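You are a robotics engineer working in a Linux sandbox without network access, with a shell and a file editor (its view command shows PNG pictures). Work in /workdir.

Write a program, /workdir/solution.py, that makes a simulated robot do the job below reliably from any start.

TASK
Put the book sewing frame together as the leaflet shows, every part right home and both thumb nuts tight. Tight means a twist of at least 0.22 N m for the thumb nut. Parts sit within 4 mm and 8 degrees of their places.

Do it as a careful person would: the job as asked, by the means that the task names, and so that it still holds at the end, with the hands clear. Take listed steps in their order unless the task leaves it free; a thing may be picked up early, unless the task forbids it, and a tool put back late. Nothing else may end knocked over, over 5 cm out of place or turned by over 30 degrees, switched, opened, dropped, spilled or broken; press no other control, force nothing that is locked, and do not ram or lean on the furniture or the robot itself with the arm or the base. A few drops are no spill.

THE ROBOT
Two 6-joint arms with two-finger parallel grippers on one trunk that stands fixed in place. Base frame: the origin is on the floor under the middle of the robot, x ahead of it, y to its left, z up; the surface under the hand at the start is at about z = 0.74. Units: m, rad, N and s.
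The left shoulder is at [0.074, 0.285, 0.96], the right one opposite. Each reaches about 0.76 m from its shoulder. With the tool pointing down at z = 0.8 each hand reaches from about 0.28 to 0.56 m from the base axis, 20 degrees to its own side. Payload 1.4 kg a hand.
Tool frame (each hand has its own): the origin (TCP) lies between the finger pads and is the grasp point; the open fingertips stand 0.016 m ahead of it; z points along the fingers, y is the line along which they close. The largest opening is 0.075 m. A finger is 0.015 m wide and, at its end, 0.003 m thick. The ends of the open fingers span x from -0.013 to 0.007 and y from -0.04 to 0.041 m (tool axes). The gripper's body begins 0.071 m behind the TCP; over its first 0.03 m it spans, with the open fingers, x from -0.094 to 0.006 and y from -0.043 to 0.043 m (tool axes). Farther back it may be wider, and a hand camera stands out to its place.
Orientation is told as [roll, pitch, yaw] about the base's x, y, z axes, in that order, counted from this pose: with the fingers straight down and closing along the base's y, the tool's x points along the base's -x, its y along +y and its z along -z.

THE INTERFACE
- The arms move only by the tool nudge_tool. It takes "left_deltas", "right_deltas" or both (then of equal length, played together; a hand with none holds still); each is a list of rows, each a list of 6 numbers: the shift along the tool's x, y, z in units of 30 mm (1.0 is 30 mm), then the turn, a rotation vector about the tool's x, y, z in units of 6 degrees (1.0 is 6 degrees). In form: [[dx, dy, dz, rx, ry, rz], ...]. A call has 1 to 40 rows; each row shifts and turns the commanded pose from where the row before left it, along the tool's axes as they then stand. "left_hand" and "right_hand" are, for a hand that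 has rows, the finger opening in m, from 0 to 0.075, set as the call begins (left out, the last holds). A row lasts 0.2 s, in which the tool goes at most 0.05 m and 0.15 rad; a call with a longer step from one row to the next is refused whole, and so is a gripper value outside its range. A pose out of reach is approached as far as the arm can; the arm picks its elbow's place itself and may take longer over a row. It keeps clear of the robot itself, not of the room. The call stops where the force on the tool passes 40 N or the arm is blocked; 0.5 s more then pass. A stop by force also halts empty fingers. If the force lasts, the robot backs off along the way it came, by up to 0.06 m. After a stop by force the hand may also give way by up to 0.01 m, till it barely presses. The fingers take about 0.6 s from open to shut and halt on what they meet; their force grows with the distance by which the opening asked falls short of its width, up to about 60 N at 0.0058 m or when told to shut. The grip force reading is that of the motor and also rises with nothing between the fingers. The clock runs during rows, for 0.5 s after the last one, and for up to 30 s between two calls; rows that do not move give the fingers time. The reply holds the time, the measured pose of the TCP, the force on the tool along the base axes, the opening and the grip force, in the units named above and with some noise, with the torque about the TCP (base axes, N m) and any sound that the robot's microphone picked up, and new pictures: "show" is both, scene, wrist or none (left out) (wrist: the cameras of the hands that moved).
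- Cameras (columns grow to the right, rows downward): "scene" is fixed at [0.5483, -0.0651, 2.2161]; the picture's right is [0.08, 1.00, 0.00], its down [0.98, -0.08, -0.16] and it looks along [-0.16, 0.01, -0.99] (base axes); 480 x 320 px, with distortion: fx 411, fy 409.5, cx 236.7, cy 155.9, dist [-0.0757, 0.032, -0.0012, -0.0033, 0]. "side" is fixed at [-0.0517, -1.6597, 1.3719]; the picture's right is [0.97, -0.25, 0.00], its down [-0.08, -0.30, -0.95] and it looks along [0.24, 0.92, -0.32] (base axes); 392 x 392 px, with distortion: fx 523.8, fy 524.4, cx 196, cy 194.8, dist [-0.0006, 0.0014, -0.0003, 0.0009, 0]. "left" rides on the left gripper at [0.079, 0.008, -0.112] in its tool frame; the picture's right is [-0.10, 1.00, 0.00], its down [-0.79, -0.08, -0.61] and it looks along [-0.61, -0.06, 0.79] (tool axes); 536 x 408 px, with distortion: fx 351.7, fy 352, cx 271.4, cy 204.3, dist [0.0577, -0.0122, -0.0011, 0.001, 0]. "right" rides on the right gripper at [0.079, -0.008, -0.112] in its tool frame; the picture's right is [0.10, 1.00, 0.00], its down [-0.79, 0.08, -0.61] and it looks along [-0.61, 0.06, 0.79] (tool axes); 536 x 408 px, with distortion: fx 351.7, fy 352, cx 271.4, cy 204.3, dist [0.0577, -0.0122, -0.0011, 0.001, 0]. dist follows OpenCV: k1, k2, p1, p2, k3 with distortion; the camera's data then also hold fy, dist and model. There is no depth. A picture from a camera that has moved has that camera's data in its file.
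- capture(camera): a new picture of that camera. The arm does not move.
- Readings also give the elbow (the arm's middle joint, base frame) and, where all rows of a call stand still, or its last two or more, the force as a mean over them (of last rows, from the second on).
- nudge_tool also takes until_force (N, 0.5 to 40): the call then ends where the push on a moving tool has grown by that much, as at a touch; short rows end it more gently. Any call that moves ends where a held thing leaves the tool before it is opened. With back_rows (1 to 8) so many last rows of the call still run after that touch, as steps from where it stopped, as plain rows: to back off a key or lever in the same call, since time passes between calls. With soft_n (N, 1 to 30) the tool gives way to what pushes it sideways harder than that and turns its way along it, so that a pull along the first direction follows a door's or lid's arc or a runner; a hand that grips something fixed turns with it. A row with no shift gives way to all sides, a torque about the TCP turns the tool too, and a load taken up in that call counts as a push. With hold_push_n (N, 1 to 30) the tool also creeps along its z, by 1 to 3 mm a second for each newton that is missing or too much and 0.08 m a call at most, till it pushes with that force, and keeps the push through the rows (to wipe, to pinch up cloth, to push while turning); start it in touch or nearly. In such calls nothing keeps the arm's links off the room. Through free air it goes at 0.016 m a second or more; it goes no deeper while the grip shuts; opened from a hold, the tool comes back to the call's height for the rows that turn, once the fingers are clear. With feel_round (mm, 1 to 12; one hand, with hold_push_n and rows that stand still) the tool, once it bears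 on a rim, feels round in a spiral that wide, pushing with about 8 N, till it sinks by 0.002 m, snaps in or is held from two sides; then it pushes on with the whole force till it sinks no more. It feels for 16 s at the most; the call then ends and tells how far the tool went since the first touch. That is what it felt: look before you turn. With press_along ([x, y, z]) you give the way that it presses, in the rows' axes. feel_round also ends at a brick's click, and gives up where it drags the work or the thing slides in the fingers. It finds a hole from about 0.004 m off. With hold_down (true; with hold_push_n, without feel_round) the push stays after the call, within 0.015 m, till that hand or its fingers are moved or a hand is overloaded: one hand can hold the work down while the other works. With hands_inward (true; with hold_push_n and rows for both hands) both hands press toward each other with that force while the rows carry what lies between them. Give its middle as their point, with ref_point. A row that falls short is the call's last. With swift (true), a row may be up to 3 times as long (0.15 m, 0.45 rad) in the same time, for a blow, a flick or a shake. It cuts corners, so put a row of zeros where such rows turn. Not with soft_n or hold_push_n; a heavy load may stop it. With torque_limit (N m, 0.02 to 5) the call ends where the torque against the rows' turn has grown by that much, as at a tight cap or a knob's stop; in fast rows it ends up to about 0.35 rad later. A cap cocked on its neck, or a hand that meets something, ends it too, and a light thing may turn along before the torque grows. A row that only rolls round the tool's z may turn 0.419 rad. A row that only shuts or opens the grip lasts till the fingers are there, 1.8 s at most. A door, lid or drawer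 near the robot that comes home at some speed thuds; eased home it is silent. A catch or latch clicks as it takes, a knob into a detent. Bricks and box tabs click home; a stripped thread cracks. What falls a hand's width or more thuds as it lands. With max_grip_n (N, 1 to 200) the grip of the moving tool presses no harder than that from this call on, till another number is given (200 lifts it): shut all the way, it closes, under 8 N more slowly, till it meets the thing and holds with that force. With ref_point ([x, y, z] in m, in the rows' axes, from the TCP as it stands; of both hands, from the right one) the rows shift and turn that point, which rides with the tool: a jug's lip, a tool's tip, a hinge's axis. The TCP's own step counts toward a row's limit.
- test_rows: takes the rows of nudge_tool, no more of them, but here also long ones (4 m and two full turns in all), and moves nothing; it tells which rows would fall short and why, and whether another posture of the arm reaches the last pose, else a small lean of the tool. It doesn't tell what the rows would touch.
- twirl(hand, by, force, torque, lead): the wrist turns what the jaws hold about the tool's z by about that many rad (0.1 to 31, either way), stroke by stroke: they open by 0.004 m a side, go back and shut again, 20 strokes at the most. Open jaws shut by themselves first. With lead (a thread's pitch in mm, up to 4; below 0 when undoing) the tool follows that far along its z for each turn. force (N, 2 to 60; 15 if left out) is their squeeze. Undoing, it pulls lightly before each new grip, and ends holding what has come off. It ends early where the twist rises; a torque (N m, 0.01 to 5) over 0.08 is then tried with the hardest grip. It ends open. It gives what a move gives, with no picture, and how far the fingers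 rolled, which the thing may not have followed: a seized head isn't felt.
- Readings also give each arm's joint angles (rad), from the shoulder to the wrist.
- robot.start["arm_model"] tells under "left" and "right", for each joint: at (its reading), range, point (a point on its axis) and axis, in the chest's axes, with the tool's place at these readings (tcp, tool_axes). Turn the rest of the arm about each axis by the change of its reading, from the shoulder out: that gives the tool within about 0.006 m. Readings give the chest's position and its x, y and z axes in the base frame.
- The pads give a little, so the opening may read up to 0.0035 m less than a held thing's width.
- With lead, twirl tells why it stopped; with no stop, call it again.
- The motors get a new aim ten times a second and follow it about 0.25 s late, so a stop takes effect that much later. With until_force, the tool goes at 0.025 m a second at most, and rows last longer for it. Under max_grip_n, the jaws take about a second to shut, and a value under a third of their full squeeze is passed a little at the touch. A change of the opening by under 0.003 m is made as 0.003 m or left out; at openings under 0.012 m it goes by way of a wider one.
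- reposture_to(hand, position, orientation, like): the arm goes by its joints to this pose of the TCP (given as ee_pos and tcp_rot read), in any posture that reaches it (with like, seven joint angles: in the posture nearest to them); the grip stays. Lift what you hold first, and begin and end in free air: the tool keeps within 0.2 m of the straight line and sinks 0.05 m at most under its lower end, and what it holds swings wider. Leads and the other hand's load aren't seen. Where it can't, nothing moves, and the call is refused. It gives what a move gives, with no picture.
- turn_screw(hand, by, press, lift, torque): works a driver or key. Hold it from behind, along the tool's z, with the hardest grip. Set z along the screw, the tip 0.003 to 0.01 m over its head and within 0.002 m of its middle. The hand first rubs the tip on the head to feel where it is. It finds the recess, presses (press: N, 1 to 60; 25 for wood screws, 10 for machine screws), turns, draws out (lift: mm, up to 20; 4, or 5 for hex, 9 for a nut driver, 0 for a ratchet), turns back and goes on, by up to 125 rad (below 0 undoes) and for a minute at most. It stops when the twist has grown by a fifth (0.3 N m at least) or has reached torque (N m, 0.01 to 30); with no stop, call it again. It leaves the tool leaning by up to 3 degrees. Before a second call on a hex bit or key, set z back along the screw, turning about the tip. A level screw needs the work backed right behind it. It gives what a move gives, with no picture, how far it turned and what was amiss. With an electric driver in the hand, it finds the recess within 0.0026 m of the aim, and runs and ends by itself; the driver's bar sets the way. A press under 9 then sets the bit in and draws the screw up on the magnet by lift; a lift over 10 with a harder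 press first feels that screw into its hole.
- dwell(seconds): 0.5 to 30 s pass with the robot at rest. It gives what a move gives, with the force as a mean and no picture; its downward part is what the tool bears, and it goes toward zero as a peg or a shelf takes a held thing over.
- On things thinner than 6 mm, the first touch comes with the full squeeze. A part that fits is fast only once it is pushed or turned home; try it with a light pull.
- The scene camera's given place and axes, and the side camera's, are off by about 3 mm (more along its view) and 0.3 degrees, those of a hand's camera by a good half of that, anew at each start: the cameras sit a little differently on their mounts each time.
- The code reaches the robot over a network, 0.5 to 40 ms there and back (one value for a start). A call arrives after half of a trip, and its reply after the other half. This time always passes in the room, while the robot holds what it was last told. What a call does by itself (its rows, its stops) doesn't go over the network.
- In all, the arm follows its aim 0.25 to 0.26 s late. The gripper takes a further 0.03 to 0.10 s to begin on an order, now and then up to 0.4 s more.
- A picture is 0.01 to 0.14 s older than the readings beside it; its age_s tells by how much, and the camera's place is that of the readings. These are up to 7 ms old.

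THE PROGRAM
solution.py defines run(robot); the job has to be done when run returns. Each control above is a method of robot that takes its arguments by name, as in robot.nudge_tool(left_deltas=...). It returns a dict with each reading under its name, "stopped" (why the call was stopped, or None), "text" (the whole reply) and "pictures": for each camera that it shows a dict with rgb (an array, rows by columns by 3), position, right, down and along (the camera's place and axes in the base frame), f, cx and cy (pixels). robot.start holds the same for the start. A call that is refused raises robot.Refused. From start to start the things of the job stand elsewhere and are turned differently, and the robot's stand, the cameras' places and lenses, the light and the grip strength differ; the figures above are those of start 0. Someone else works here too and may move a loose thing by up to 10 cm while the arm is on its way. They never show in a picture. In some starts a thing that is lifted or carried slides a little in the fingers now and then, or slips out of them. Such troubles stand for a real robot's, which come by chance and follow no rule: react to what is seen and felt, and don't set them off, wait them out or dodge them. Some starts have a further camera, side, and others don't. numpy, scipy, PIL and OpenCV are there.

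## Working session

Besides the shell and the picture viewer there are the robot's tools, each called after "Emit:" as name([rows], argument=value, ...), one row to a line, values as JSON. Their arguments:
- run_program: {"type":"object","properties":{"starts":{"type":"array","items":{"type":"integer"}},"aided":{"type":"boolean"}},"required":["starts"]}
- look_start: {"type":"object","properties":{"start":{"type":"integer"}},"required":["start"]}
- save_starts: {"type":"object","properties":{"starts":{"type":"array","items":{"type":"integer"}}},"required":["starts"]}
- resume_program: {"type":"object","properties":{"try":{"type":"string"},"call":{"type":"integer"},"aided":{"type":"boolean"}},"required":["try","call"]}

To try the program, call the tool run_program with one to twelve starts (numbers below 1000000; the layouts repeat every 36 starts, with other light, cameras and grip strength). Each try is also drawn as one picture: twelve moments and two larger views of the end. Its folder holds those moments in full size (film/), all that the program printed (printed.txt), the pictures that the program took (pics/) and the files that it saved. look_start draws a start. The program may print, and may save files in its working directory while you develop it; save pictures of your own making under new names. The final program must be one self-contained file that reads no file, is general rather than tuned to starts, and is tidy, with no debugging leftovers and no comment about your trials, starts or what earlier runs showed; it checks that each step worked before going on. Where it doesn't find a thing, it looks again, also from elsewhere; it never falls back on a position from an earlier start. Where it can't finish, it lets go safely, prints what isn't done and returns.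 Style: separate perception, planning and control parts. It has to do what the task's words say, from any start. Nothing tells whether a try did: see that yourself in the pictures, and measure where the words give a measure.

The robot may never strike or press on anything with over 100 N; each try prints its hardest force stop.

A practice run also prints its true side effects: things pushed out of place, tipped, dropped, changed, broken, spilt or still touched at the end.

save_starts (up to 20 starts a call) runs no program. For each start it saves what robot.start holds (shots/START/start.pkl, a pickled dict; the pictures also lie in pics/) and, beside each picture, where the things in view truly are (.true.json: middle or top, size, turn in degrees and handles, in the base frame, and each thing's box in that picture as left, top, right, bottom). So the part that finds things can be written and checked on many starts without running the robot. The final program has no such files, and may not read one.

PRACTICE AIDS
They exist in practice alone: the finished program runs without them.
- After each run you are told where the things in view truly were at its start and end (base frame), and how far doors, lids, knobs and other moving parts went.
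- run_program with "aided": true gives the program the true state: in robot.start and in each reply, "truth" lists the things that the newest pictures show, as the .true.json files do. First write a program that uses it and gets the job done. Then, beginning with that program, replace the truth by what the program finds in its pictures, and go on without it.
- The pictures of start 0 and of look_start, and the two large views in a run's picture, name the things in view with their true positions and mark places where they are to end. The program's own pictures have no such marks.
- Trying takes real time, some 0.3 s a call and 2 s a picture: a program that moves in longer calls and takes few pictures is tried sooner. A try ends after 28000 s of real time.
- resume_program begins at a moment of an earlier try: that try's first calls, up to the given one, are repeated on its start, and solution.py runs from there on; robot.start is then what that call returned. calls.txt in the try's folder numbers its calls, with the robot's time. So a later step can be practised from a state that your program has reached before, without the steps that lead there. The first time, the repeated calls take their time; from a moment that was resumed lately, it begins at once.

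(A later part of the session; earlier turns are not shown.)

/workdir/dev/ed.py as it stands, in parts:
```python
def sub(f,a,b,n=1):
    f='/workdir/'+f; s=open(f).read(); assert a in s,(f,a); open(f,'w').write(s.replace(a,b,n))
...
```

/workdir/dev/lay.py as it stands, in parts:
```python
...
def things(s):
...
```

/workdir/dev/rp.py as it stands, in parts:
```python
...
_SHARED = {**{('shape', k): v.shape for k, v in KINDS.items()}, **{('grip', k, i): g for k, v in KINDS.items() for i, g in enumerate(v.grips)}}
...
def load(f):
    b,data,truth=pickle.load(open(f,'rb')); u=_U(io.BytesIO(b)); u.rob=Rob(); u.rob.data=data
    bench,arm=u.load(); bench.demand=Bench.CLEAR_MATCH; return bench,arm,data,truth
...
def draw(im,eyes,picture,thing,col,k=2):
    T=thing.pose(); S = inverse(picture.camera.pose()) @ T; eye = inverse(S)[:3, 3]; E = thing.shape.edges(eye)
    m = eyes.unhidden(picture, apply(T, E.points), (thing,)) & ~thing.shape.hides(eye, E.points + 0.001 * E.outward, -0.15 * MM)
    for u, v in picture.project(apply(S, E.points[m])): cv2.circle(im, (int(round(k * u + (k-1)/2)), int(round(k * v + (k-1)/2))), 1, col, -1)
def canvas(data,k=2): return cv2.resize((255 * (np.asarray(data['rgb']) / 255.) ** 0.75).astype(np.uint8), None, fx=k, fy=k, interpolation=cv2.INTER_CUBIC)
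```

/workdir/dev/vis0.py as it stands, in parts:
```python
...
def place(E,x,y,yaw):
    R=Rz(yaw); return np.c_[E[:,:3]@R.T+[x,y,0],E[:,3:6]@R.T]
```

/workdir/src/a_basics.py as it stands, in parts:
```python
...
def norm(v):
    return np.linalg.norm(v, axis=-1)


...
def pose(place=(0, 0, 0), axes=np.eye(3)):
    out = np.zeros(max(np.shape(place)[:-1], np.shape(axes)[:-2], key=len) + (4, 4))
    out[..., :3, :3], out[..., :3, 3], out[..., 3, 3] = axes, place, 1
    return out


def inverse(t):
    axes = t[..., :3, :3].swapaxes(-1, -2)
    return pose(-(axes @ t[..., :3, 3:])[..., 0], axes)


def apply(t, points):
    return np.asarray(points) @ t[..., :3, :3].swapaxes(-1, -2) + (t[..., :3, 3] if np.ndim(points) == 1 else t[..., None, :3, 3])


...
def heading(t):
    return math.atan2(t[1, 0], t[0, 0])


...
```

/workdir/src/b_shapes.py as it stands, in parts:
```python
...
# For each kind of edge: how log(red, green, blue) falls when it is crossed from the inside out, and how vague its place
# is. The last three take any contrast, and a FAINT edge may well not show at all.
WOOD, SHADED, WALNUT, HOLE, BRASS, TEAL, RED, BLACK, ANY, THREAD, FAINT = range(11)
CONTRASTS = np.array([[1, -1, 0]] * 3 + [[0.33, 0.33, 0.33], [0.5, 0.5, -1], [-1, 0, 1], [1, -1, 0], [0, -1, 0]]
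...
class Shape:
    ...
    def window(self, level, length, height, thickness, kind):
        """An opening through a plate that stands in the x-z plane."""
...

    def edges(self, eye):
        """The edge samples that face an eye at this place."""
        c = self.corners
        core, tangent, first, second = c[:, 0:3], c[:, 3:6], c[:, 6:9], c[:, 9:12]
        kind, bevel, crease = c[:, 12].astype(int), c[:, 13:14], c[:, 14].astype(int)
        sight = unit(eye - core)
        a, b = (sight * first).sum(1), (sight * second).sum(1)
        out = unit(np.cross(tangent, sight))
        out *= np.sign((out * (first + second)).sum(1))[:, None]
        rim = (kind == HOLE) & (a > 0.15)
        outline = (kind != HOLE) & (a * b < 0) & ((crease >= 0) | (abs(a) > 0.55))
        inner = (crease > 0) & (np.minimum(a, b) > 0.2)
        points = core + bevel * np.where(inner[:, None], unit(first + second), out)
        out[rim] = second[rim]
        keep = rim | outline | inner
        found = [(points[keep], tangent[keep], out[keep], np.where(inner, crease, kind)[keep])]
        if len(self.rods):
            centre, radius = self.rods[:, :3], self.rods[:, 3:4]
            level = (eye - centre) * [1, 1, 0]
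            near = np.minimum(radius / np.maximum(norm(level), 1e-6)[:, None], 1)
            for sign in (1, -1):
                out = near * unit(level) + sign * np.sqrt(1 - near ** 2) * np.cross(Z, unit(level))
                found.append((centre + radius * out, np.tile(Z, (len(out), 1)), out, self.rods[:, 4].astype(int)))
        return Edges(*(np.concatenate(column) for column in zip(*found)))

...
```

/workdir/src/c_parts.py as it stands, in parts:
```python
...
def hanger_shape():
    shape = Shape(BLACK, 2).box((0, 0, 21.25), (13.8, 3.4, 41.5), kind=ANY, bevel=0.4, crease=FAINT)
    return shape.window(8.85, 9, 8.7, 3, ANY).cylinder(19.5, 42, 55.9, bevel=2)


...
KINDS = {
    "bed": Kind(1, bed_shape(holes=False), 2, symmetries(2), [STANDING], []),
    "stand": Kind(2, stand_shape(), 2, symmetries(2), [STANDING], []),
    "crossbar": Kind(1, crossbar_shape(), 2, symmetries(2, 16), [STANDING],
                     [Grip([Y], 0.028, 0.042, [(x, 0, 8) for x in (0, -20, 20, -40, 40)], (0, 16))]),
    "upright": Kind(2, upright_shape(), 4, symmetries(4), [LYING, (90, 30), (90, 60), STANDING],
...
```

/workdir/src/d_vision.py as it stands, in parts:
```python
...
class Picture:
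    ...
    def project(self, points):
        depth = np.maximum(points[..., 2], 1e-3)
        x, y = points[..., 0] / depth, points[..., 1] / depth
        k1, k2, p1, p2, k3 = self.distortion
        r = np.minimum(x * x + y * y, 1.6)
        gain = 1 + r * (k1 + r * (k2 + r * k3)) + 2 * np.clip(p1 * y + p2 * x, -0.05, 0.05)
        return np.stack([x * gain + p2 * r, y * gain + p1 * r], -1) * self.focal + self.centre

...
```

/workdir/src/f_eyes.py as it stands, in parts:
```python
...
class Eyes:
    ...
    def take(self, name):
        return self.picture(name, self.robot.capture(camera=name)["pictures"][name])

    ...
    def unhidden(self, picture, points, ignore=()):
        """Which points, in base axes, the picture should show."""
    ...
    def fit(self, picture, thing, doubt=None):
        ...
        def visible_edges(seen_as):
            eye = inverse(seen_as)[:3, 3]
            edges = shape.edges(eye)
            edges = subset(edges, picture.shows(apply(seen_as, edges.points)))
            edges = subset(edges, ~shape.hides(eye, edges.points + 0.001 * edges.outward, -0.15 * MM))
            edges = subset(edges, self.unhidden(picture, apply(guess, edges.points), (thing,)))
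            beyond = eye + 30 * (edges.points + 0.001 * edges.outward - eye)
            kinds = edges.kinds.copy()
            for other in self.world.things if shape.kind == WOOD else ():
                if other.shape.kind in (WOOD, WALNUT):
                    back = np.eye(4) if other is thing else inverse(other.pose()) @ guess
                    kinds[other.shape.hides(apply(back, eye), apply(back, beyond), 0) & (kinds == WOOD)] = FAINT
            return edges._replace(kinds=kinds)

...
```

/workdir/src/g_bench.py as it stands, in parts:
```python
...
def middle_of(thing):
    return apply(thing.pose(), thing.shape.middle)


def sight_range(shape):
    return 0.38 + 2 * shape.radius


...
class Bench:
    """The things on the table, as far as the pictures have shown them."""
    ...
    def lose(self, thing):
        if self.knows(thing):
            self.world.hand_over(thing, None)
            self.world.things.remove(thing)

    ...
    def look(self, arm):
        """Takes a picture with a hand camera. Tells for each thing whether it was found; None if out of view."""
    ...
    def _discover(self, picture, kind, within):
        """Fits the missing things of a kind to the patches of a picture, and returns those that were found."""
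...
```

```bash
cd /workdir; cat src/p_job.py; cat dev/t22.py dev/t23.py dev/rp.py
```

```text
# ======================================================================================================
# The job
# ======================================================================================================

EASY_TRANSFER = {"anchor": 3, "upright": 3, "collar": 2.5, "crossbar": 2.5, "nut": 2, "hanger": 2.6}


class Job:
    def __init__(self, robot):
        world = World()
        arms = {side: Arm(robot, world, side) for side in SIDES}
        self.bench = Bench(world, arms, Eyes(robot, world, arms))
        self.hands = Hands(self.bench)
        self.chance = np.random.default_rng(0)
        self.parts, self.filled, self.tight = {}, [], []
        self.site, self.handle = None, None

    def build(self):
        self.persist(self.survey)
        self.persist(self.lay_out)
        for seat in sorted(SEATS, key=lambda seat: seat != self.handle):
            self.persist(self.fit, seat)
            if seat == self.handle:
                self.persist(self.draw_bed_near)
            if seat.kind == "nut":
                self.persist(self.tighten, seat)

    def persist(self, action, *arguments, tries=10):
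        """Repeats an action, putting right what went wrong in between, till it works."""
        trouble = None
        for arm in self.hands.arms:
            arm.shunned = []
        for _ in range(tries):
            try:
                if trouble:
                    self.recover(trouble)
                return action(*arguments)
            except Setback as setback:
                trouble = setback
        raise trouble

    def recover(self, trouble):
        for arm in self.hands.arms:
            if arm.bound_for is not None and np.isfinite(arm.bound_for).all():
                arm.shunned.append(arm.bound_for)
            arm.bound_for = None
            if arm.held:
                arm.grip(0)
            if arm.held and not arm.spans(arm.hold):
                self.bench.lose(arm.held)
                self.hands.back_off(arm, arm.hold)
            elif arm.held and isinstance(trouble, Awkward):
                self.lay_down(arm)
        if isinstance(trouble, Missing):
            self.check_on(trouble.thing)
        self.find_missing()

    # --- Finding ---

    def survey(self):
        """Finds the bed and the stands, and lets each arm learn from them how far off its readings are."""
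        bench = self.bench
        self.overlook()
        if not all(map(bench.knows, bench.things["bed"] + bench.things["stand"])):
            bench.demand = Bench.FAIR_MATCH
            raise Setback("the bed or a stand is not to be seen")
        for arm in self.hands.arms:
            stand = min(bench.things["stand"], key=lambda stand: norm(middle_of(stand) - arm.kinematics.base))
            for thing, distances in ((bench.bed, [0.37, 0.28]), (stand, [0.33])):
                earlier = []
                for _ in range(6):
                    if distances and self.hands.view(middle_of(thing) + 0.015 * Z, distances[0], earlier, [arm]).get(thing):
                        distances = distances[thing not in bench.unread:]
                if distances:
                    raise Setback(f"the {thing.name} cannot be made out")
        self.find_missing()

    def overlook(self):
        for arm in self.hands.arms:
            self.hands.park(arm)
        return self.bench.overlook()

    def check_on(self, thing):
        """Looks again, from elsewhere, for a thing that did not show, and gives it up for lost if it still does not."""
        seen = self.hands.view(middle_of(thing) + 0.01 * Z, 0.2 + 0.7 * thing.shape.radius, [])
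        if not seen.get(thing):
            carried = thing.parent in self.bench.things["stand"] + [self.bench.bed] and not seen.get(thing.parent)
            self.bench.lose(thing.parent if carried else thing)

    def find_missing(self):
        earlier = []
        for place in self.places_to_search() if self.bench.missing() else ():
            if not self.bench.missing():
                break
            self.hands.view(np.array([*place[:2], self.bench.floor(place) + 0.01]), 0.27, earlier)
        self.bench.demand = Bench.FAIR_MATCH if self.bench.missing() else Bench.CLEAR_MATCH
        if self.bench.missing():
            raise Setback(f"a {self.bench.missing()[0]} cannot be found")

    def places_to_search(self):
        """Where lost things were last, then where the scene camera shows something, then all over the table."""
        bench = self.bench
        last = [middle_of(thing) for thing in itertools.chain(*bench.things.values())
                if not bench.knows(thing) and thing.local[2, 3] > 0 and thing.name not in FURNITURE]
        yield from last * 2
        if not bench.missing():
            return
        for place in self.overlook():
            if all(norm(middle_of(thing) - place) > 0.04 for thing in bench.world.things):
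                yield place
        grid = np.array([(x, y, bench.level) for y in (0.1, 0.3, 0.52, -0.1, -0.3, -0.52) for x in (0.3, 0.47, 0.64)])
        grid[:, :2] += self.chance.uniform(-0.035, 0.035, (len(grid), 2))
        yield from sorted(grid, key=lambda place: min((norm(place - other) for other in last), default=0))

    # --- Laying out ---

    def lay_out(self):
        """Chooses a part for each seat, a site for the bed, and the anchor by which to draw it there. Moves loose
        parts out of the bed's way, and to where they can be taken once the frame stands."""
        bench, bed = self.bench, self.bench.bed.pose()
        for step in STEPS:
            seats = sorted(step, key=lambda seat: (bed @ seat_on_bed(seat))[1, 3])
            self.parts.update(zip(seats, sorted(bench.things[step[0].kind], key=lambda part: middle_of(part)[1])))
        self.site = site = plan_bed(bench, self.parts)
        taken = [(bench.bed.shape, placed) for placed in slide(bed, site, 7)] if norm((bed - site)[:3, 3]) > 0.02 else []
        bar, small = STEPS[3][0], sorted(STEPS[4] + STEPS[5], key=lambda seat: middle_of(self.parts[seat])[1])
        bar_move = self.plan_move(bar, site, taken, [self.parts[seat] for seat in small])
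        room_for_bar = [(KINDS["crossbar"].shape, bar_move.goal)] if bar_move else []
        for seat in small:
            self.persist(self.move_aside, seat, site, taken + room_for_bar, tries=6)
        if bar_move:
            self.persist(self.move_aside, bar, site, taken, bar_move.goal, tries=6)
        self.handle = min(STEPS[0], key=lambda seat: self.plan_fit(seat).cost + abs(seat.x) / 40)

    def plan_move(self, seat, bed, taken, movable=(), first_choice=None):
        """A transfer that brings a seat's part to a better place, or None if it lies well enough."""
        bench, part = self.bench, self.parts[seat]
        used = [self.parts[other] for other in SEATS[:SEATS.index(seat) + 1] if other in self.filled or other.kind != seat.kind]
        future = bodies_of(bench, [part, bench.bed, *used, *movable]) + frame_bodies(bed, seat)
        future += [(BED_BULK, bed)] if len(taken) > 1 else []

        def onward(placed):
            return Pickings(bench, part.name, placed, future).transfer(goals_of(bed, seat), seat.depth * MM).cost

        def trouble(placed):
            return onward(placed) + 0.4 * sum(gaps([(part.shape, placed)], t.shape, t.pose()[None])[0] < 0.015 for t in movable)

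        in_the_way = taken and gaps(taken, part.shape, part.pose()[None])[0] < 0.008
        staying = np.inf if in_the_way else min(onward(part.pose()), 100)
        if staying < EASY_TRANSFER[part.name]:
            return None
        move = plan_shift(bench, part, bodies_of(bench, [part, *movable]), taken, trouble, self.chance, first_choice)
        return move if move.arm and min(onward(move.goal), 99) < staying - 0.4 else None

    def move_aside(self, seat, bed, taken, first_choice=None):
        for _ in range(2):
            move = self.plan_move(seat, bed, taken, first_choice=first_choice)
            if move is None:
                return
            self.hands.pick(self.parts[seat], move)
            self.hands.put_down(move.arm, move.goal)

    def lay_down(self, arm):
        """Lays what a hand holds on a free spot of the table."""
        part = arm.held
        spots = free_spots(self.bench, part.name, bodies_of(self.bench, (part,)), self.chance)[:200]
        goals = (spots[:, None] @ ways_to_lay(part.name)).reshape(-1, 4, 4)
        planner = self.hands.planner(arm, arm.hold.opening)
        cost, _, goal = plan_placing(planner, inverse(part.local)[None], np.zeros(1), goals, 0.02)
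        if np.isinf(cost):
            raise Setback(f"there is no place to lay the {part.name} down")
        self.hands.put_down(arm, goal)

    def draw_bed_near(self):
        bench, bed, anchor, target = self.bench, self.bench.bed, self.parts[self.handle], self.site
        for _ in range(4):
            if norm((bed.pose() - target)[:3, 3]) < 0.02:
                return
            others = bodies_of(bench, (bed, anchor))
            pickings = Pickings(bench, "anchor", anchor.pose(), others + [(bed.shape, bed.pose())])
            for stage in slide(bed.pose(), target, 4)[:0:-1]:
                move = pickings.transfer((stage @ anchor.local)[None], bodies=others + [(bed.shape, stage)])
                if move.arm:
                    self.hands.drag(anchor, move, stage)
                    break
            else:
                return

    # --- Putting together ---

    def base_of(self, seat):
        """The thing that takes a seat's part, and the seat's pose in its frame."""
        if seat.base == "bed":
            return self.bench.bed, seat_on_bed(seat)
        under = next(other for other in SEATS if other.kind == seat.base and other.x in (seat.x, 0))
        base = self.parts[under]
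        ways = seat_on_bed(under) @ KINDS[seat.base].symmetries
        return base, inverse(nearest(ways, inverse(self.bench.bed.pose()) @ base.pose())) @ seat_on_bed(seat)

    def plan_fit(self, seat):
        bench, part = self.bench, self.parts[seat]
        goals = goals_of(bench.bed.pose(), seat)
        return Pickings(bench, seat.kind, part.pose(), bodies_of(bench, (part,))).transfer(goals, seat.depth * MM)

    def take(self, seat, base):
        """Gets a seat's part into a hand: lifted from where it lies, or grasped where it has stuck in its seat."""
        part = self.parts[seat]
        if part.parent is not base and self.plan_fit(seat).cost > EASY_TRANSFER[seat.kind] + 1:
            self.move_aside(seat, self.bench.bed.pose(), [])
        transfer = self.plan_fit(seat)
        if transfer.arm is None:
            if part.parent is None:
                self.bench.lose(part)
            raise Setback(f"the {seat.kind} cannot be taken where it lies")
        (self.hands.grasp if part.parent is base else self.hands.pick)(part, transfer)
        return transfer.arm

    def fit(self, seat):
        part, (base, seat_pose) = self.parts[seat], self.base_of(seat)
        arm = next((arm for arm in self.hands.arms if arm.held is part), None) or self.take(seat, base)
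        self.hands.insert(arm, base, seat_pose, seat.depth * MM)
        self.filled.append(seat)
        for upright in self.bench.things["upright"] if seat.kind == "crossbar" else ():
            self.bench.world.hand_over(upright, part)

    def tighten(self, seat):
        nut, (upright, _) = self.parts[seat], self.base_of(seat)
        cost, *stroke = plan_strokes(self.bench, apply(upright.pose(), NUT_TIGHT * Z), bodies_of(self.bench, (nut,)))
        if np.isinf(cost):
            raise Setback("a thumb nut cannot be turned where it is")
        self.hands.screw(nut, upright, *stroke)
        self.tight.append(seat)

    def withdraw(self):
        """Lays down whatever a hand still holds, and takes both hands clear of the work."""
        for arm in self.hands.arms:
            for action in [self.lay_down] * 2 + [self.hands.park] * 3:
                with contextlib.suppress(Setback):
                    if arm.held or action == self.hands.park:
                        action(arm)

    def undone(self):
        loose = [f"a {seat.kind} is not fitted" for seat in SEATS if seat not in self.filled]
        return loose + ["a thumb nut is not tight"] * (len(POSTS) - len(self.tight))


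def run(robot):
    job = Job(robot)
    try:
        job.build()
    except Setback as setback:
        print(f"Not finished, because {setback}:", "; ".join(dict.fromkeys(job.undone())))
    finally:
        job.withdraw()
# hanger discovery benchmark: t22.py [step] [setup] ; failures -> v/a.png
exec(open('/workdir/dev/rp.py').read())
import collections, multiprocessing
cv2.setNumThreads(0)
if len(sys.argv)>2: exec(sys.argv[2])
cases=pickle.load(open('/workdir/dev/hcases.pkl','rb'))
def prep(i):
    f,t=cases[i]; bench,arm,data,truth=load(f); c=np.array(t['centre'])
    for h in bench.things['hanger']:
        if norm(middle_of(h)-c)<0.03: bench.lose(h); h.local=np.eye(4)
    if all(map(bench.knows,bench.things['hanger'])): bench.lose(min(bench.things['hanger'],key=lambda h:norm(middle_of(h)-c)))
    return bench,arm,data,t,c
def one(i):
    bench,arm,data,t,c=prep(i)
    t0=time.process_time(); bench.look(arm); dt=time.process_time()-t0
    h=min(filter(bench.knows,bench.things['hanger']),key=lambda h:norm(middle_of(h)-c),default=None); pic=bench.eyes.take(arm.side)
    r='miss'
    if h and norm(middle_of(h)-c)<0.04:
        tilt=math.degrees(math.acos(h.pose()[2,2])); dy=(math.degrees(heading(h.pose()))-t['yaw']+90)%180-90
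        r='ok' if norm(middle_of(h)-c)<0.008 and abs(tilt-t.get('tilt',0))<3.5 and (abs(dy)<7 or t.get('tilt',0)>80 or t.get('tilt',0)<5 and abs(dy)<20) else 'WRONG'
    elif bench.eyes.unhidden(pic,c+np.array([X,-X,Y,-Y,0*X])*0.012+0.002*Z).mean()<0.7: r='hid'
    im=None
    if r in('miss','WRONG'):
        p=apply(inverse(pic.camera.pose()),c); u,v=np.round(pic.project(p)).astype(int); H=int(0.042*350/p[2]); K=3; im=canvas(data,K)
        if r=='WRONG': draw(im,bench.eyes,pic,h,(0,255,255),K)
        u,v=np.clip(u,0,535),np.clip(v,0,407)
        im=cv2.resize(np.pad(im,((H*K,H*K),(H*K,H*K),(0,0)))[v*K:(v+2*H)*K,u*K:(u+2*H)*K][::-1,::-1],(150,150),interpolation=cv2.INTER_AREA)
        cv2.putText(im,f"{i} t{t.get('tilt')}",(2,11),0,0.4,(255,255,0))
    return i,r,{79:'flat',80:'flat',0:'stand',None:'stand'}.get(t.get('tilt'),'other'),dt,im
if __name__=='__main__':
    R=multiprocessing.Pool(2).map(one,range(0,len(cases),int(sys.argv[1]) if len(sys.argv)>1 else 1),4)
    print(sorted(collections.Counter((r[2],r[1]) for r in R).items()),'cpu %.2f'%np.mean([r[3] for r in R]))
    ims=[r[4] for r in R if r[4] is not None]; ims=ims[::len(ims)//41+1]; ims+=[ims[0]*0]*(-len(ims)%8)
    cv2.imwrite('/workdir/v/a.png',np.vstack([np.hstack(ims[k:k+8]) for k in range(0,len(ims),8)])[...,::-1])
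import sys; L=[int(a) for a in sys.argv[1:]]; sys.argv=sys.argv[:1]; __name__='x'
exec(open('/workdir/dev/t22.py').read())
out=[]; on=[False]
_i=Bench._identify
def ident(s,p,th,o,pl):
    on[0]=th.name=='hanger' and norm(pl-c)<0.05
    if on[0]: out.append(f"| blob {cv2.contourArea(o):.0f}")
    r=_i(s,p,th,o,pl); on[0]=False; return r
Bench._identify=ident
_g=Bench._guesses
def g(s,*a):
    r=_g(s,*a)
    if on[0]: out.append(f"g{len(r)}")
    return r
Bench._guesses=g
_b=EdgeFit.best
def b(s,*a,**k):
    m=_b(s,*a,**k)
    if on[0] and m:
        T=s.picture.camera.pose()@s.guess@from_twist(m.twist); out.append(f"t{math.degrees(math.acos(T[2,2])):.0f}e{norm(apply(T,0.028*Z)-c)*1e3:.0f}:{m.share:.2f}")
    return m
EdgeFit.best=b
for i in L:
    bench,arm,data,t,c=prep(i); out.clear(); bench.look(arm); print(i,t.get('tilt'),*out)
# offline replay of dumped looks: exec'ed prelude
import sys,glob,io,os,pickle,time
sys.path.insert(0,'/workdir/dev'); os.chdir('/tmp')
exec(''.join(open(f).read() for f in sorted(glob.glob('/workdir/src/[a-p]_*.py'))))
np.set_printoptions(precision=1, suppress=True, linewidth=190)
_SHARED = {**{('shape', k): v.shape for k, v in KINDS.items()}, **{('grip', k, i): g for k, v in KINDS.items() for i, g in enumerate(v.grips)}}
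class Rob:
    def capture(s,camera): return {'pictures':{camera:s.data}}
class _U(pickle.Unpickler):
    def persistent_load(self, n): return self.rob if n == 'robot' else _SHARED[n] if isinstance(n, tuple) else globals()[n]
def load(f):
    b,data,truth=pickle.load(open(f,'rb')); u=_U(io.BytesIO(b)); u.rob=Rob(); u.rob.data=data
    bench,arm=u.load(); bench.demand=Bench.CLEAR_MATCH; return bench,arm,data,truth
def loadjob(f):
    u=_U(open(f,'rb')); u.rob=Rob(); return u.load()[0]
def draw(im,eyes,picture,thing,col,k=2):
    T=thing.pose(); S = inverse(picture.camera.pose()) @ T; eye = inverse(S)[:3, 3]; E = thing.shape.edges(eye)
    m = eyes.unhidden(picture, apply(T, E.points), (thing,)) & ~thing.shape.hides(eye, E.points + 0.001 * E.outward, -0.15 * MM)
    for u, v in picture.project(apply(S, E.points[m])): cv2.circle(im, (int(round(k * u + (k-1)/2)), int(round(k * v + (k-1)/2))), 1, col, -1)
def canvas(data,k=2): return cv2.resize((255 * (np.asarray(data['rgb']) / 255.) ** 0.75).astype(np.uint8), None, fx=k, fy=k, interpolation=cv2.INTER_CUBIC)
```

```bash
cd /workdir; cp -r src /tmp/src_bak1; time OMP_NUM_THREADS=1 python dev/t22.py 2
```

```text
[(('flat', 'WRONG'), 2), (('flat', 'hid'), 4), (('flat', 'miss'), 8), (('flat', 'ok'), 99), (('other', 'WRONG'), 7), (('other', 'hid'), 3), (('other', 'miss'), 22), (('other', 'ok'), 13)] cpu 1.94
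real	2m35.704s
user	5m6.227s
sys	0m1.010s
```

View /workdir/v/a.png

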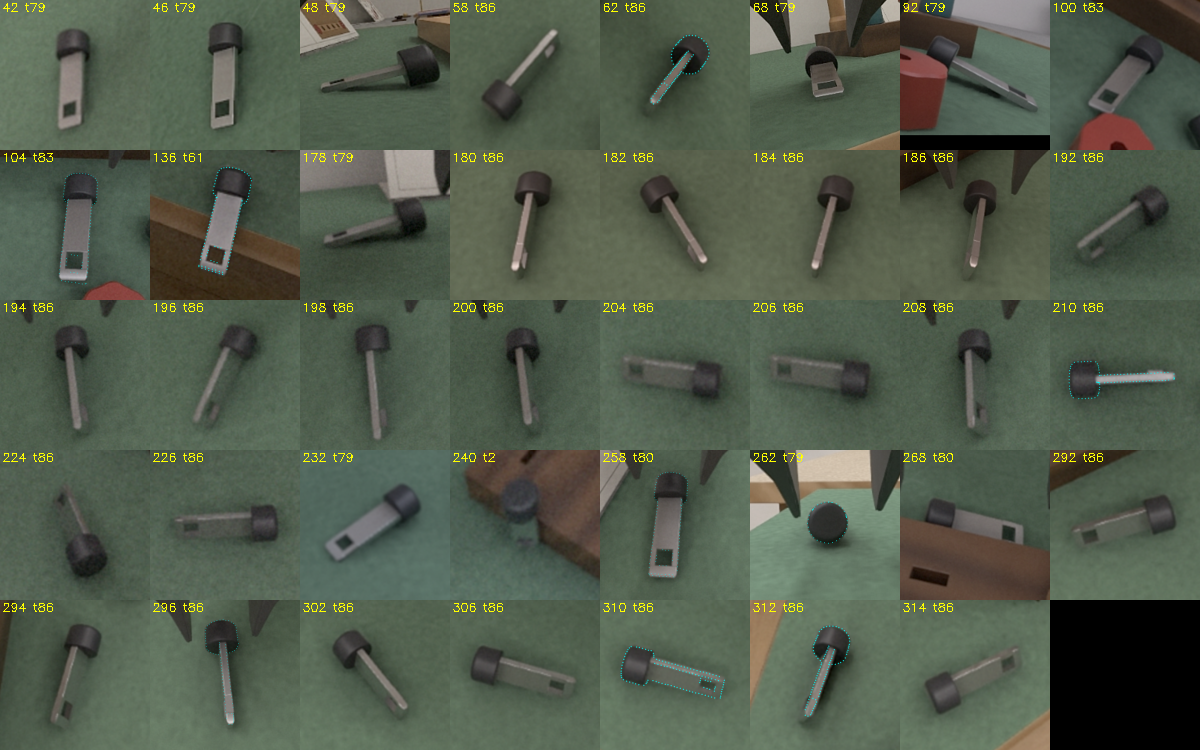

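```bash
cd /workdir; cat dev/ed.py; cat > /tmp/e1.py <<'EOF'
from ed import *
f='src/b_shapes.py'
sub(f,'''# is. The last three take any contrast, and a FAINT edge may well not show at all.
WOOD, SHADED, WALNUT, HOLE, BRASS, TEAL, RED, BLACK, ANY, THREAD, FAINT = range(11)''','''# is. ANY, THREAD and FAINT take any contrast, and a FAINT edge may well not show at all. A STEEL edge is one of those,
# by what its faces mirror.
WOOD, SHADED, WALNUT, HOLE, BRASS, TEAL, RED, BLACK, ANY, THREAD, FAINT, STEEL = range(12)''')
sub(f,'''    def edges(self, eye):
        """The edge samples that face an eye at this place."""''','''    def edges(self, eye, up=np.zeros(3)):
        """The edge samples that face an eye at this place. up is given for a shape that lies on the table."""''')
sub(f,'''        inner = (crease > 0) & (np.minimum(a, b) > 0.2)
''','''        inner = (crease > 0) & (np.minimum(a, b) > 0.2)
        steel = kind == STEEL
        if steel.any():
            bright = sum((facing > 0) & (2 * facing * (face @ up) >= sight @ up) for face, facing in ((first, a), (second, b)))
            outline &= ~steel | (bright == 1) | (sight[:, 1] * (first + second)[:, 1] > 0.2)
            inner |= steel & (bright == 1) & (crease > 0) & (np.minimum(a, b) > 0)
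            kind[steel] = crease[steel] = np.where(bright == 1, ANY, FAINT)[steel]
''')
f='src/c_parts.py'
sub(f,'kind=ANY, bevel=0.4, crease=FAINT)\n    return shape.window(8.85, 9, 8.7, 3, ANY)','kind=STEEL, bevel=0.4)\n    return shape.window(8.85, 9, 8.7, 3, STEEL)')
EOF
PYTHONPATH=dev python /tmp/e1.py; time OMP_NUM_THREADS=1 python dev/t22.py 2
```

```text
def sub(f,a,b,n=1):
    f='/workdir/'+f; s=open(f).read(); assert a in s,(f,a); open(f,'w').write(s.replace(a,b,n))
def between(f,a,b,new):
    f='/workdir/'+f; s=open(f).read(); i=s.index(a); j=s.index(b,i) if b else len(s); open(f,'w').write(s[:i]+new+s[j:])
[(('flat', 'WRONG'), 2), (('flat', 'hid'), 4), (('flat', 'miss'), 8), (('flat', 'ok'), 99), (('other', 'WRONG'), 7), (('other', 'hid'), 3), (('other', 'miss'), 22), (('other', 'ok'), 13)] cpu 1.89
real	2m31.989s
user	4m59.101s
sys	0m0.947s
```

View /workdir/v/a.png

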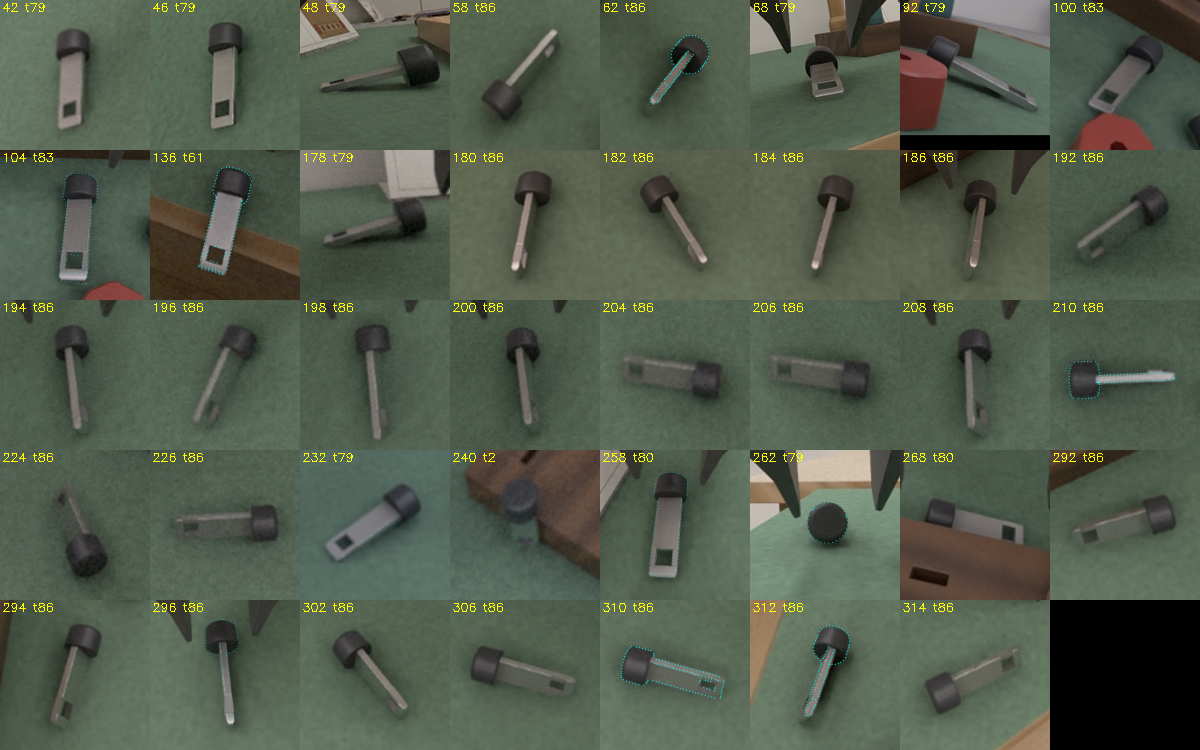

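```bash
cd /workdir; cat dev/dbg.py; cat dev/build.sh; cat dev/t22a.py
```

```text
# ---- development aids (not part of the final program) ----
import pickle as _pk, time as _tm, traceback as _tb
np.set_printoptions(precision=1, suppress=True, linewidth=190)
_S = dict(n=0, calls=0, t=0, truth=[], depth=0, step=0, skip=0, job=None, im=None, stop=None)
_LOG = open('log.txt', 'w')
def log(*a): print(*a, file=_LOG, flush=True)
def show(T): return f"{T[:3, 3] * 1e3} {rot_vector(T) / DEG}"
class _Robot:
    def __init__(s, r): s.r = r; s.start = r.start; s.Refused = r.Refused
    def __getattr__(s, k):
        def f(**kw):
            _S['calls'] += 1
            try: r = getattr(s.r, k)(**kw)
            except s.Refused as e: log('  !! refused', k, e); raise
            _S['t'] = r.get('t', _S['t'])
            if k == 'capture': _S['truth'] = r.get('truth') or []
            else:
                odd = [l for l in r['text'].split('\n') if not l.startswith(('left_', 'right_', 'chest', 't:')) and 'joints allow' not in l and 'stops so far' not in l]
                if odd: log('  !!', _S['calls'], k, odd)
            return r
        return f
def _flush():
    if _S['im'] is not None: cv2.imwrite(f"d{_S['n']:03d}_{_S['cam']}.jpg", _S['im'][..., ::-1], [1, 80]); _S['im'] = None
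def _wrap(cls, name):
    def deco(g):
        f = getattr(cls, name); setattr(cls, name, lambda *a, **k: g(f, *a, **k)); getattr(cls, name).__name__ = name
    return deco
@_wrap(Eyes, 'picture')
def _(f, self, name, data):
    _flush(); p = f(self, name, data); _S['n'] += 1; p.n = _S['n']; _S['data'] = data; _S['pic'] = p
    im = (255 * (np.asarray(data['rgb']) / 255.) ** 0.75).astype(np.uint8)
    _S.update(cam=name, im=cv2.resize(im, None, fx=2, fy=2, interpolation=cv2.INTER_CUBIC))
    return p
def _draw(eyes, thing, col):
    picture, T = _S['pic'], thing.pose()
    S = inverse(picture.camera.pose()) @ T; eye = inverse(S)[:3, 3]; E = thing.shape.edges(eye)
    k = eyes.unhidden(picture, apply(T, E.points), (thing,)) & ~thing.shape.hides(eye, E.points + 0.001 * E.outward, -0.15 * MM)
    for u, v in picture.project(apply(S, E.points[k])): cv2.circle(_S['im'], (int(round(2 * u + .5)), int(round(2 * v + .5))), 1, col, -1)
_NAMES = dict(bed='frame bed', stand='parts stand', crossbar='crossbar', upright='upright', collar='height collar', nut='thumb nut', anchor='tape anchor', hanger='tape hanger')
def _true(thing):
    c = [t for t in _S['truth'] if t['name'] == _NAMES[thing.name] and 'centre' in t]
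    return min(c, key=lambda t: norm(middle_of(thing) - t['centre']), default=None)
def _err(thing):
    t = _true(thing)
    if t is None: return ''
    return f"err {(middle_of(thing) - t['centre']) * 1e3} tilt {math.acos(min(1, abs(thing.pose()[2, 2]))) / DEG:.0f}/{t.get('tilt')} yaw {heading(thing.pose()) / DEG:.0f}/{t.get('yaw')}"
@_wrap(Eyes, 'fit')
def _(f, self, picture, thing, *a):
    e = f(self, picture, thing, *a); e.thing = thing; return e
@_wrap(EdgeFit, 'best')
def _(f, self, *a, **k):
    m = f(self, *a, **k)
    if m is not None and hasattr(self, 'thing'): _S.setdefault('ms', {}).setdefault(self.thing, []).append(m)
    return m
def _report(bench, seen):
    for th, ms in _S.pop('ms', {}).items():
        r = seen.get(th, bench.knows(th)); m = max(ms, key=lambda m: m.score)
        log(f"    p{_S['n']}{_S['cam'][0]}{'*' if any(a.held is th for a in bench.arms.values()) else ''} {th.name} {r} {ms[0].share:.2f}" + (f">{m.share:.2f}" if len(ms) > 1 else '') + f"/{m.count}", m.twist[:3] * 1e3, m.twist[3:] / DEG, _err(th) if bench.knows(th) else '')
        if bench.knows(th): _draw(bench.eyes, th, (0, 255, 255) if r else (255, 0, 255))
@_wrap(Bench, 'look')
def _(f, self, arm):
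    if _S.get('dump'):
        import io; b = io.BytesIO(); _P(b).dump((self, arm))
        seen = f(self, arm); _report(self, seen)
        _pk.dump((b.getvalue(), _S['data'], _S['truth']), open(f"l{_S['n']:03d}.pkl", 'wb')); return seen
    seen = f(self, arm); _report(self, seen); return seen
@_wrap(Bench, 'overlook')
def _(f, self):
    r = f(self); _report(self, {}); log('  overlook', [tuple(np.round(p[:2] * 100).astype(int).tolist()) for p in r]); _pk.dump((self.outline, self.leaflet), open('table.pkl', 'wb'))
    back = inverse(_S['pic'].camera.pose())
    for P in (np.column_stack([self.outline, np.full(len(self.outline), .74)]), apply(self.leaflet, np.array([[0, -.21, 0], [0, .21, 0], [.185, .21, .265], [.185, -.21, .265]]))):
        cv2.polylines(_S['im'], [np.round(2 * _S['pic'].project(apply(back, P))).astype(np.int32)], True, (255, 255, 0))
    return r
def _word(a):
    if isinstance(a, Node): return f"{a.name}{np.round(middle_of(a) * 1e3).astype(int)}"
    if isinstance(a, Arm): return a.side
    if isinstance(a, Seat): return f"{a.kind}@{a.x}"
    if isinstance(a, Transfer): return f"{a.arm.side} w{a.grip.width} risk {a.grip.risk} askew {math.degrees(math.asin(min(1, abs(a.grasp[2, 1])))):.0f} cost {a.cost:.1f} endtilt {math.atan2(-(a.goal @ a.grasp)[2, 0], -(a.goal @ a.grasp)[2, 2]):.2f}"
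    if isinstance(a, np.ndarray) and a.shape in ((3,), (4, 4)): return str(np.round((a if a.ndim == 1 else a[:3, 3]) * 1e3).astype(int))
    return ''
for _name in ('view', 'pick', 'put_down', 'insert', 'drag', 'screw', 'nip_up', 'slide_home', 'call_onlooker', 'check_seat'):
    @_wrap(Hands, _name)
    def _(f, self, *a, _name=_name, **k):
        log(f"  > {_name} c{_S['calls']} p{_S['n']}", *filter(None, map(_word, a))); return f(self, *a, **k)
@_wrap(Arm, 'twist')
def _(f, self):
    r = f(self); log(f"    twist {r:.2f} read {self.reply[self.side + '_torque'][2]} q5 {self.q[5]:.2f} lag {(self.aim - self.q)[5] * 1e3:.0f} w {self.opening}", self.tool()[:3, 3] * 1e3); return r
@_wrap(Arm, 'grip')
def _(f, self, opening, *a, **k):
    f(self, opening, *a, **k)
    if opening == 0 and k.get('max_grip_n') != 8: log('    shut', self.opening, self.reply[self.side + '_finger_force'])
@_wrap(Hunt, 'rule_out')
def _(f, self, tried): log('   miss', tried * [1e3, 1e3, 1 / DEG]); return f(self, tried)
@_wrap(Fitting, 'landing')
def _(f, self): r = f(self); log('    landing', r * [1e3, 1e3, 1 / DEG], f"h {(self.height() - self.depth) * 1e3:.1f}"); return r
@_wrap(Job, 'recover')
def _(f, self, trouble):
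    log(f"  !! SETBACK c{_S['calls']} p{_S['n']}", trouble, [x.name for x in _tb.extract_tb(trouble.__traceback__) if x.name not in ('_', '<lambda>')][1:]); return f(self, trouble)
class _Stop(Exception): pass
_SHARED = {**{('shape', k): v.shape for k, v in KINDS.items()}, **{('grip', k, i): g for k, v in KINDS.items() for i, g in enumerate(v.grips)}}
class _P(_pk.Pickler):
    def persistent_id(self, o):
        if isinstance(o, _Robot): return 'robot'
        if isinstance(o, (Shape, Grip)): return next((k for k, v in _SHARED.items() if v is o), None)
        return o.__name__ if isinstance(o, type) and globals().get(o.__name__) is o else None
class _U(_pk.Unpickler):
    def persistent_load(self, n): return _S['robot'] if n == 'robot' else _SHARED[n] if isinstance(n, tuple) else globals()[n]
@_wrap(Job, 'persist')
def _(f, self, action, *a, **k):
    if _S['depth'] == 0:
        _S['step'] += 1
        if _S['step'] < _S['skip']: return
        _P(open(f"s{_S['step']:02d}.pkl", 'wb')).dump((self, _S['calls']))
        if _S['stop'] and _S['step'] >= _S['stop']: raise _Stop
    log(f"= step {_S['step']} {action.__name__}", *filter(None, map(_word, a[:1])), f"c{_S['calls']} t{_S['t']:.0f} real {_tm.time() - _S['t0']:.0f}")
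    _S['depth'] += 1
    try: return f(self, action, *a, **{**k, **({'tries': _S['tries']} if _S['tries'] else {})})
    finally: _S['depth'] -= 1
def debug(robot, resume=None, step=0, stop=None, tries=None, dump=True):
    _S.update(dump=dump, robot=_Robot(robot), skip=step, stop=stop, t0=_tm.time(), tries=tries)
    if resume: job, _S['calls'] = _U(open(f'/workdir/runs/{resume}/s{step:02d}.pkl', 'rb')).load()
    else: job = Job(_S['robot'])
    try:
        job.build(); job.withdraw(); log('= DONE')
    except _Stop: log('= STOP')
    except Setback as e: log('= FAILED', e)
    except Exception: log('= CRASH', _tb.format_exc())
    log(f"= end c{_S['calls']} t{_S['t']:.0f} real {_tm.time() - _S['t0']:.0f} cpu {_tm.process_time():.0f}"); _flush()
#!/bin/bash
# build.sh "debug args" -> debug build ; build.sh final -> plain
cd /workdir
if [ "$1" = final ]; then cat src/[a-p]_*.py > solution.py; else (cat src/[a-p]_*.py dev/dbg.py; echo "def run(robot): debug(robot, $1)") > solution.py; fi
python -c "import ast;ast.parse(open('/workdir/solution.py').read())"
# collect cases: loose hangers truly in view -> dev/hcases.pkl
exec(open('/workdir/dev/rp.py').read())
import collections
cases=[]; tilts=collections.Counter(); per=collections.defaultdict(list)
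for f in sorted(glob.glob('/workdir/runs/0[3-9][3-9]*/l*.pkl')):
    b,data,truth=pickle.load(open(f,'rb'))
    for t in truth:
        if t['name']=='tape hanger' and 'centre' in t and t['centre'][2]<0.772:
            d=norm(np.array(t['centre'])-data['position'])
            if 0.12<d<0.42: per[(f.split('/')[3],tuple(t['centre']),t.get('tilt'))].append((f,t))
rng=np.random.default_rng(0)
for k,v in per.items():
    n=0
    if len(v)<2: continue
    for i in rng.permutation(len(v)):
        f,t=v[i]
        try: bench,arm,data,truth=load(f)
        except Exception as e: continue
        if any(a.held for a in bench.arms.values()) or not all(map(bench.knows,bench.things['stand']+[bench.bed])): continue
        pic=bench.eyes.take(arm.side); c=np.array(t['centre'])
        if pic.shows(apply(inverse(pic.camera.pose()),c+0.036*np.array([X,-X,Y,-Y,0*X]))).all(): cases.append((f,t)); n+=1
        if n>=(3 if t.get('tilt') in (79,80) else 10): break
    if n: tilts[k[2]]+=1
print(len(cases),tilts,cases[0][1]); pickle.dump(cases,open('/workdir/dev/hcases.pkl','wb'))
```

```bash
cd /workdir; cat > dev/t25a.py <<'EOF'
# cache post-follow states for the hanger benchmark -> /tmp/hc/NNN.pkl
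__name__='x'; import sys; sys.argv=sys.argv[:1]
exec(open('/workdir/dev/rp.py').read().replace("exec(''.join","__name__='__main__'; exec(''.join"))
import multiprocessing
cv2.setNumThreads(0); os.makedirs('/tmp/hc',exist_ok=True)
cases=pickle.load(open('/workdir/dev/hcases.pkl','rb'))
class _P(pickle.Pickler):
    def persistent_id(self, o):
        if isinstance(o, Rob): return 'robot'
        if isinstance(o, (Shape, Grip)): return next((k for k, v in _SHARED.items() if v is o), None)
        return o.__name__ if isinstance(o, type) and globals().get(o.__name__) is o else None
Bench._discover=lambda *a:[]
def one(i):
    f,t=cases[i]; bench,arm,data,truth=load(f)
    for h in bench.things['hanger']:
        if h.parent is None: bench.lose(h); h.local=np.eye(4)
    bench.look(arm); b=io.BytesIO(); _P(b).dump((bench,arm)); pickle.dump((b.getvalue(),data,truth),open(f'/tmp/hc/{i:03d}.pkl','wb'))
multiprocessing.Pool(2).map(one,range(len(cases)),4)
EOF
cat > dev/t25.py <<'EOF'
# fast hanger discovery benchmark (after t25a.py): t25.py [step] [setup] ; failures -> v/a.png
exec(open('/workdir/dev/rp.py').read())
import collections, multiprocessing
cv2.setNumThreads(0)
if len(sys.argv)>2: exec(sys.argv[2])
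cases=pickle.load(open('/workdir/dev/hcases.pkl','rb'))
def prep(i):
    t=cases[i][1]; bench,arm,data,truth=load(f'/tmp/hc/{i:03d}.pkl'); return bench,arm,data,t,np.array(t['centre']),truth
def crop(bench,pic,data,c,h,label):
    p=apply(inverse(pic.camera.pose()),c); u,v=np.round(pic.project(p)).astype(int); H=int(0.042*350/p[2]); K=3; im=canvas(data,K)
    if h: draw(im,bench.eyes,pic,h,(0,255,255),K)
    u,v=np.clip(u,0,535),np.clip(v,0,407)
    im=cv2.resize(np.pad(im,((H*K,H*K),(H*K,H*K),(0,0)))[v*K:(v+2*H)*K,u*K:(u+2*H)*K][::-1,::-1],(150,150),interpolation=cv2.INTER_AREA)
    cv2.putText(im,label,(2,11),0,0.4,(255,255,0)); return im
def one(i):
    bench,arm,data,t,c,truth=prep(i); pic=bench.eyes.take(arm.side)
    t0=time.process_time(); found=bench._discover(pic,'hanger',sight_range(KINDS['hanger'].shape)); dt=time.process_time()-t0
    h=min(found,key=lambda h:norm(middle_of(h)-c),default=None)
    r='miss'; note=''
    if h and norm(middle_of(h)-c)<0.03:
        tilt=math.degrees(math.acos(min(1,h.pose()[2,2]))); dy=(math.degrees(heading(h.pose()))-t['yaw']+90)%180-90
        r='ok' if norm(middle_of(h)-c)<0.012 and abs(tilt-t.get('tilt',0))<3.5 and (abs(dy)<7 or t.get('tilt',0)>80 or t.get('tilt',0)<5 and abs(dy)<20) else 'WRONG'
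        note=f" {tilt:.0f} e{norm(middle_of(h)-c)*1e3:.0f} y{dy:.0f}"
    elif bench.eyes.unhidden(pic,c+np.array([X,-X,Y,-Y,0*X])*0.012+0.002*Z).mean()<0.7: r='hid'
    ims=[crop(bench,pic,data,c,h if r=='WRONG' else None,f"{i} t{t.get('tilt')}"+note)] if r in('miss','WRONG') else []
    false=[g for g in found if all(norm(middle_of(g)-u['centre'])>0.03 for u in truth if u['name']=='tape hanger' and 'centre' in u)]
    ims+=[crop(bench,pic,data,middle_of(g),g,f"{i} FALSE") for g in false]
    return i,r,{79:'flat',80:'flat',0:'stand',1:'stand',2:'stand',None:'stand'}.get(t.get('tilt'),'other'),dt,ims,len(false)
if __name__=='__main__':
    R=multiprocessing.Pool(2).map(one,range(0,len(cases),int(sys.argv[1]) if len(sys.argv)>1 else 1),4)
    print(sorted(collections.Counter((r[2],r[1]) for r in R).items()),'false',sum(r[5] for r in R),'cpu %.2f'%np.mean([r[3] for r in R]))
    ims=sum((r[4] for r in R),[]); ims=ims[::len(ims)//49+1]; ims+=[ims[0]*0]*(-len(ims)%8)
    cv2.imwrite('/workdir/v/a.png',np.vstack([np.hstack(ims[k:k+8]) for k in range(0,len(ims),8)])[...,::-1])
EOF
cat > /tmp/e1.py <<'EOF'
from ed import *
sub('src/f_eyes.py','edges = shape.edges(eye)\n','edges = shape.edges(eye, guess[2, :3] * (thing.parent is None))\n')
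EOF
PYTHONPATH=dev python /tmp/e1.py; time OMP_NUM_THREADS=1 python dev/t25a.py; time OMP_NUM_THREADS=1 python dev/t25.py 1
```

```text
[(('flat', 'WRONG'), 7), (('flat', 'hid'), 7), (('flat', 'miss'), 16), (('flat', 'ok'), 196), (('other', 'WRONG'), 14), (('other', 'hid'), 4), (('other', 'miss'), 21), (('other', 'ok'), 48), (('stand', 'miss'), 2), (('stand', 'ok'), 1)] false 0 cpu 1.66
real	0m24.497s
user	0m46.794s
sys	0m0.726s

real	4m26.309s
user	8m43.854s
sys	0m0.880s
```

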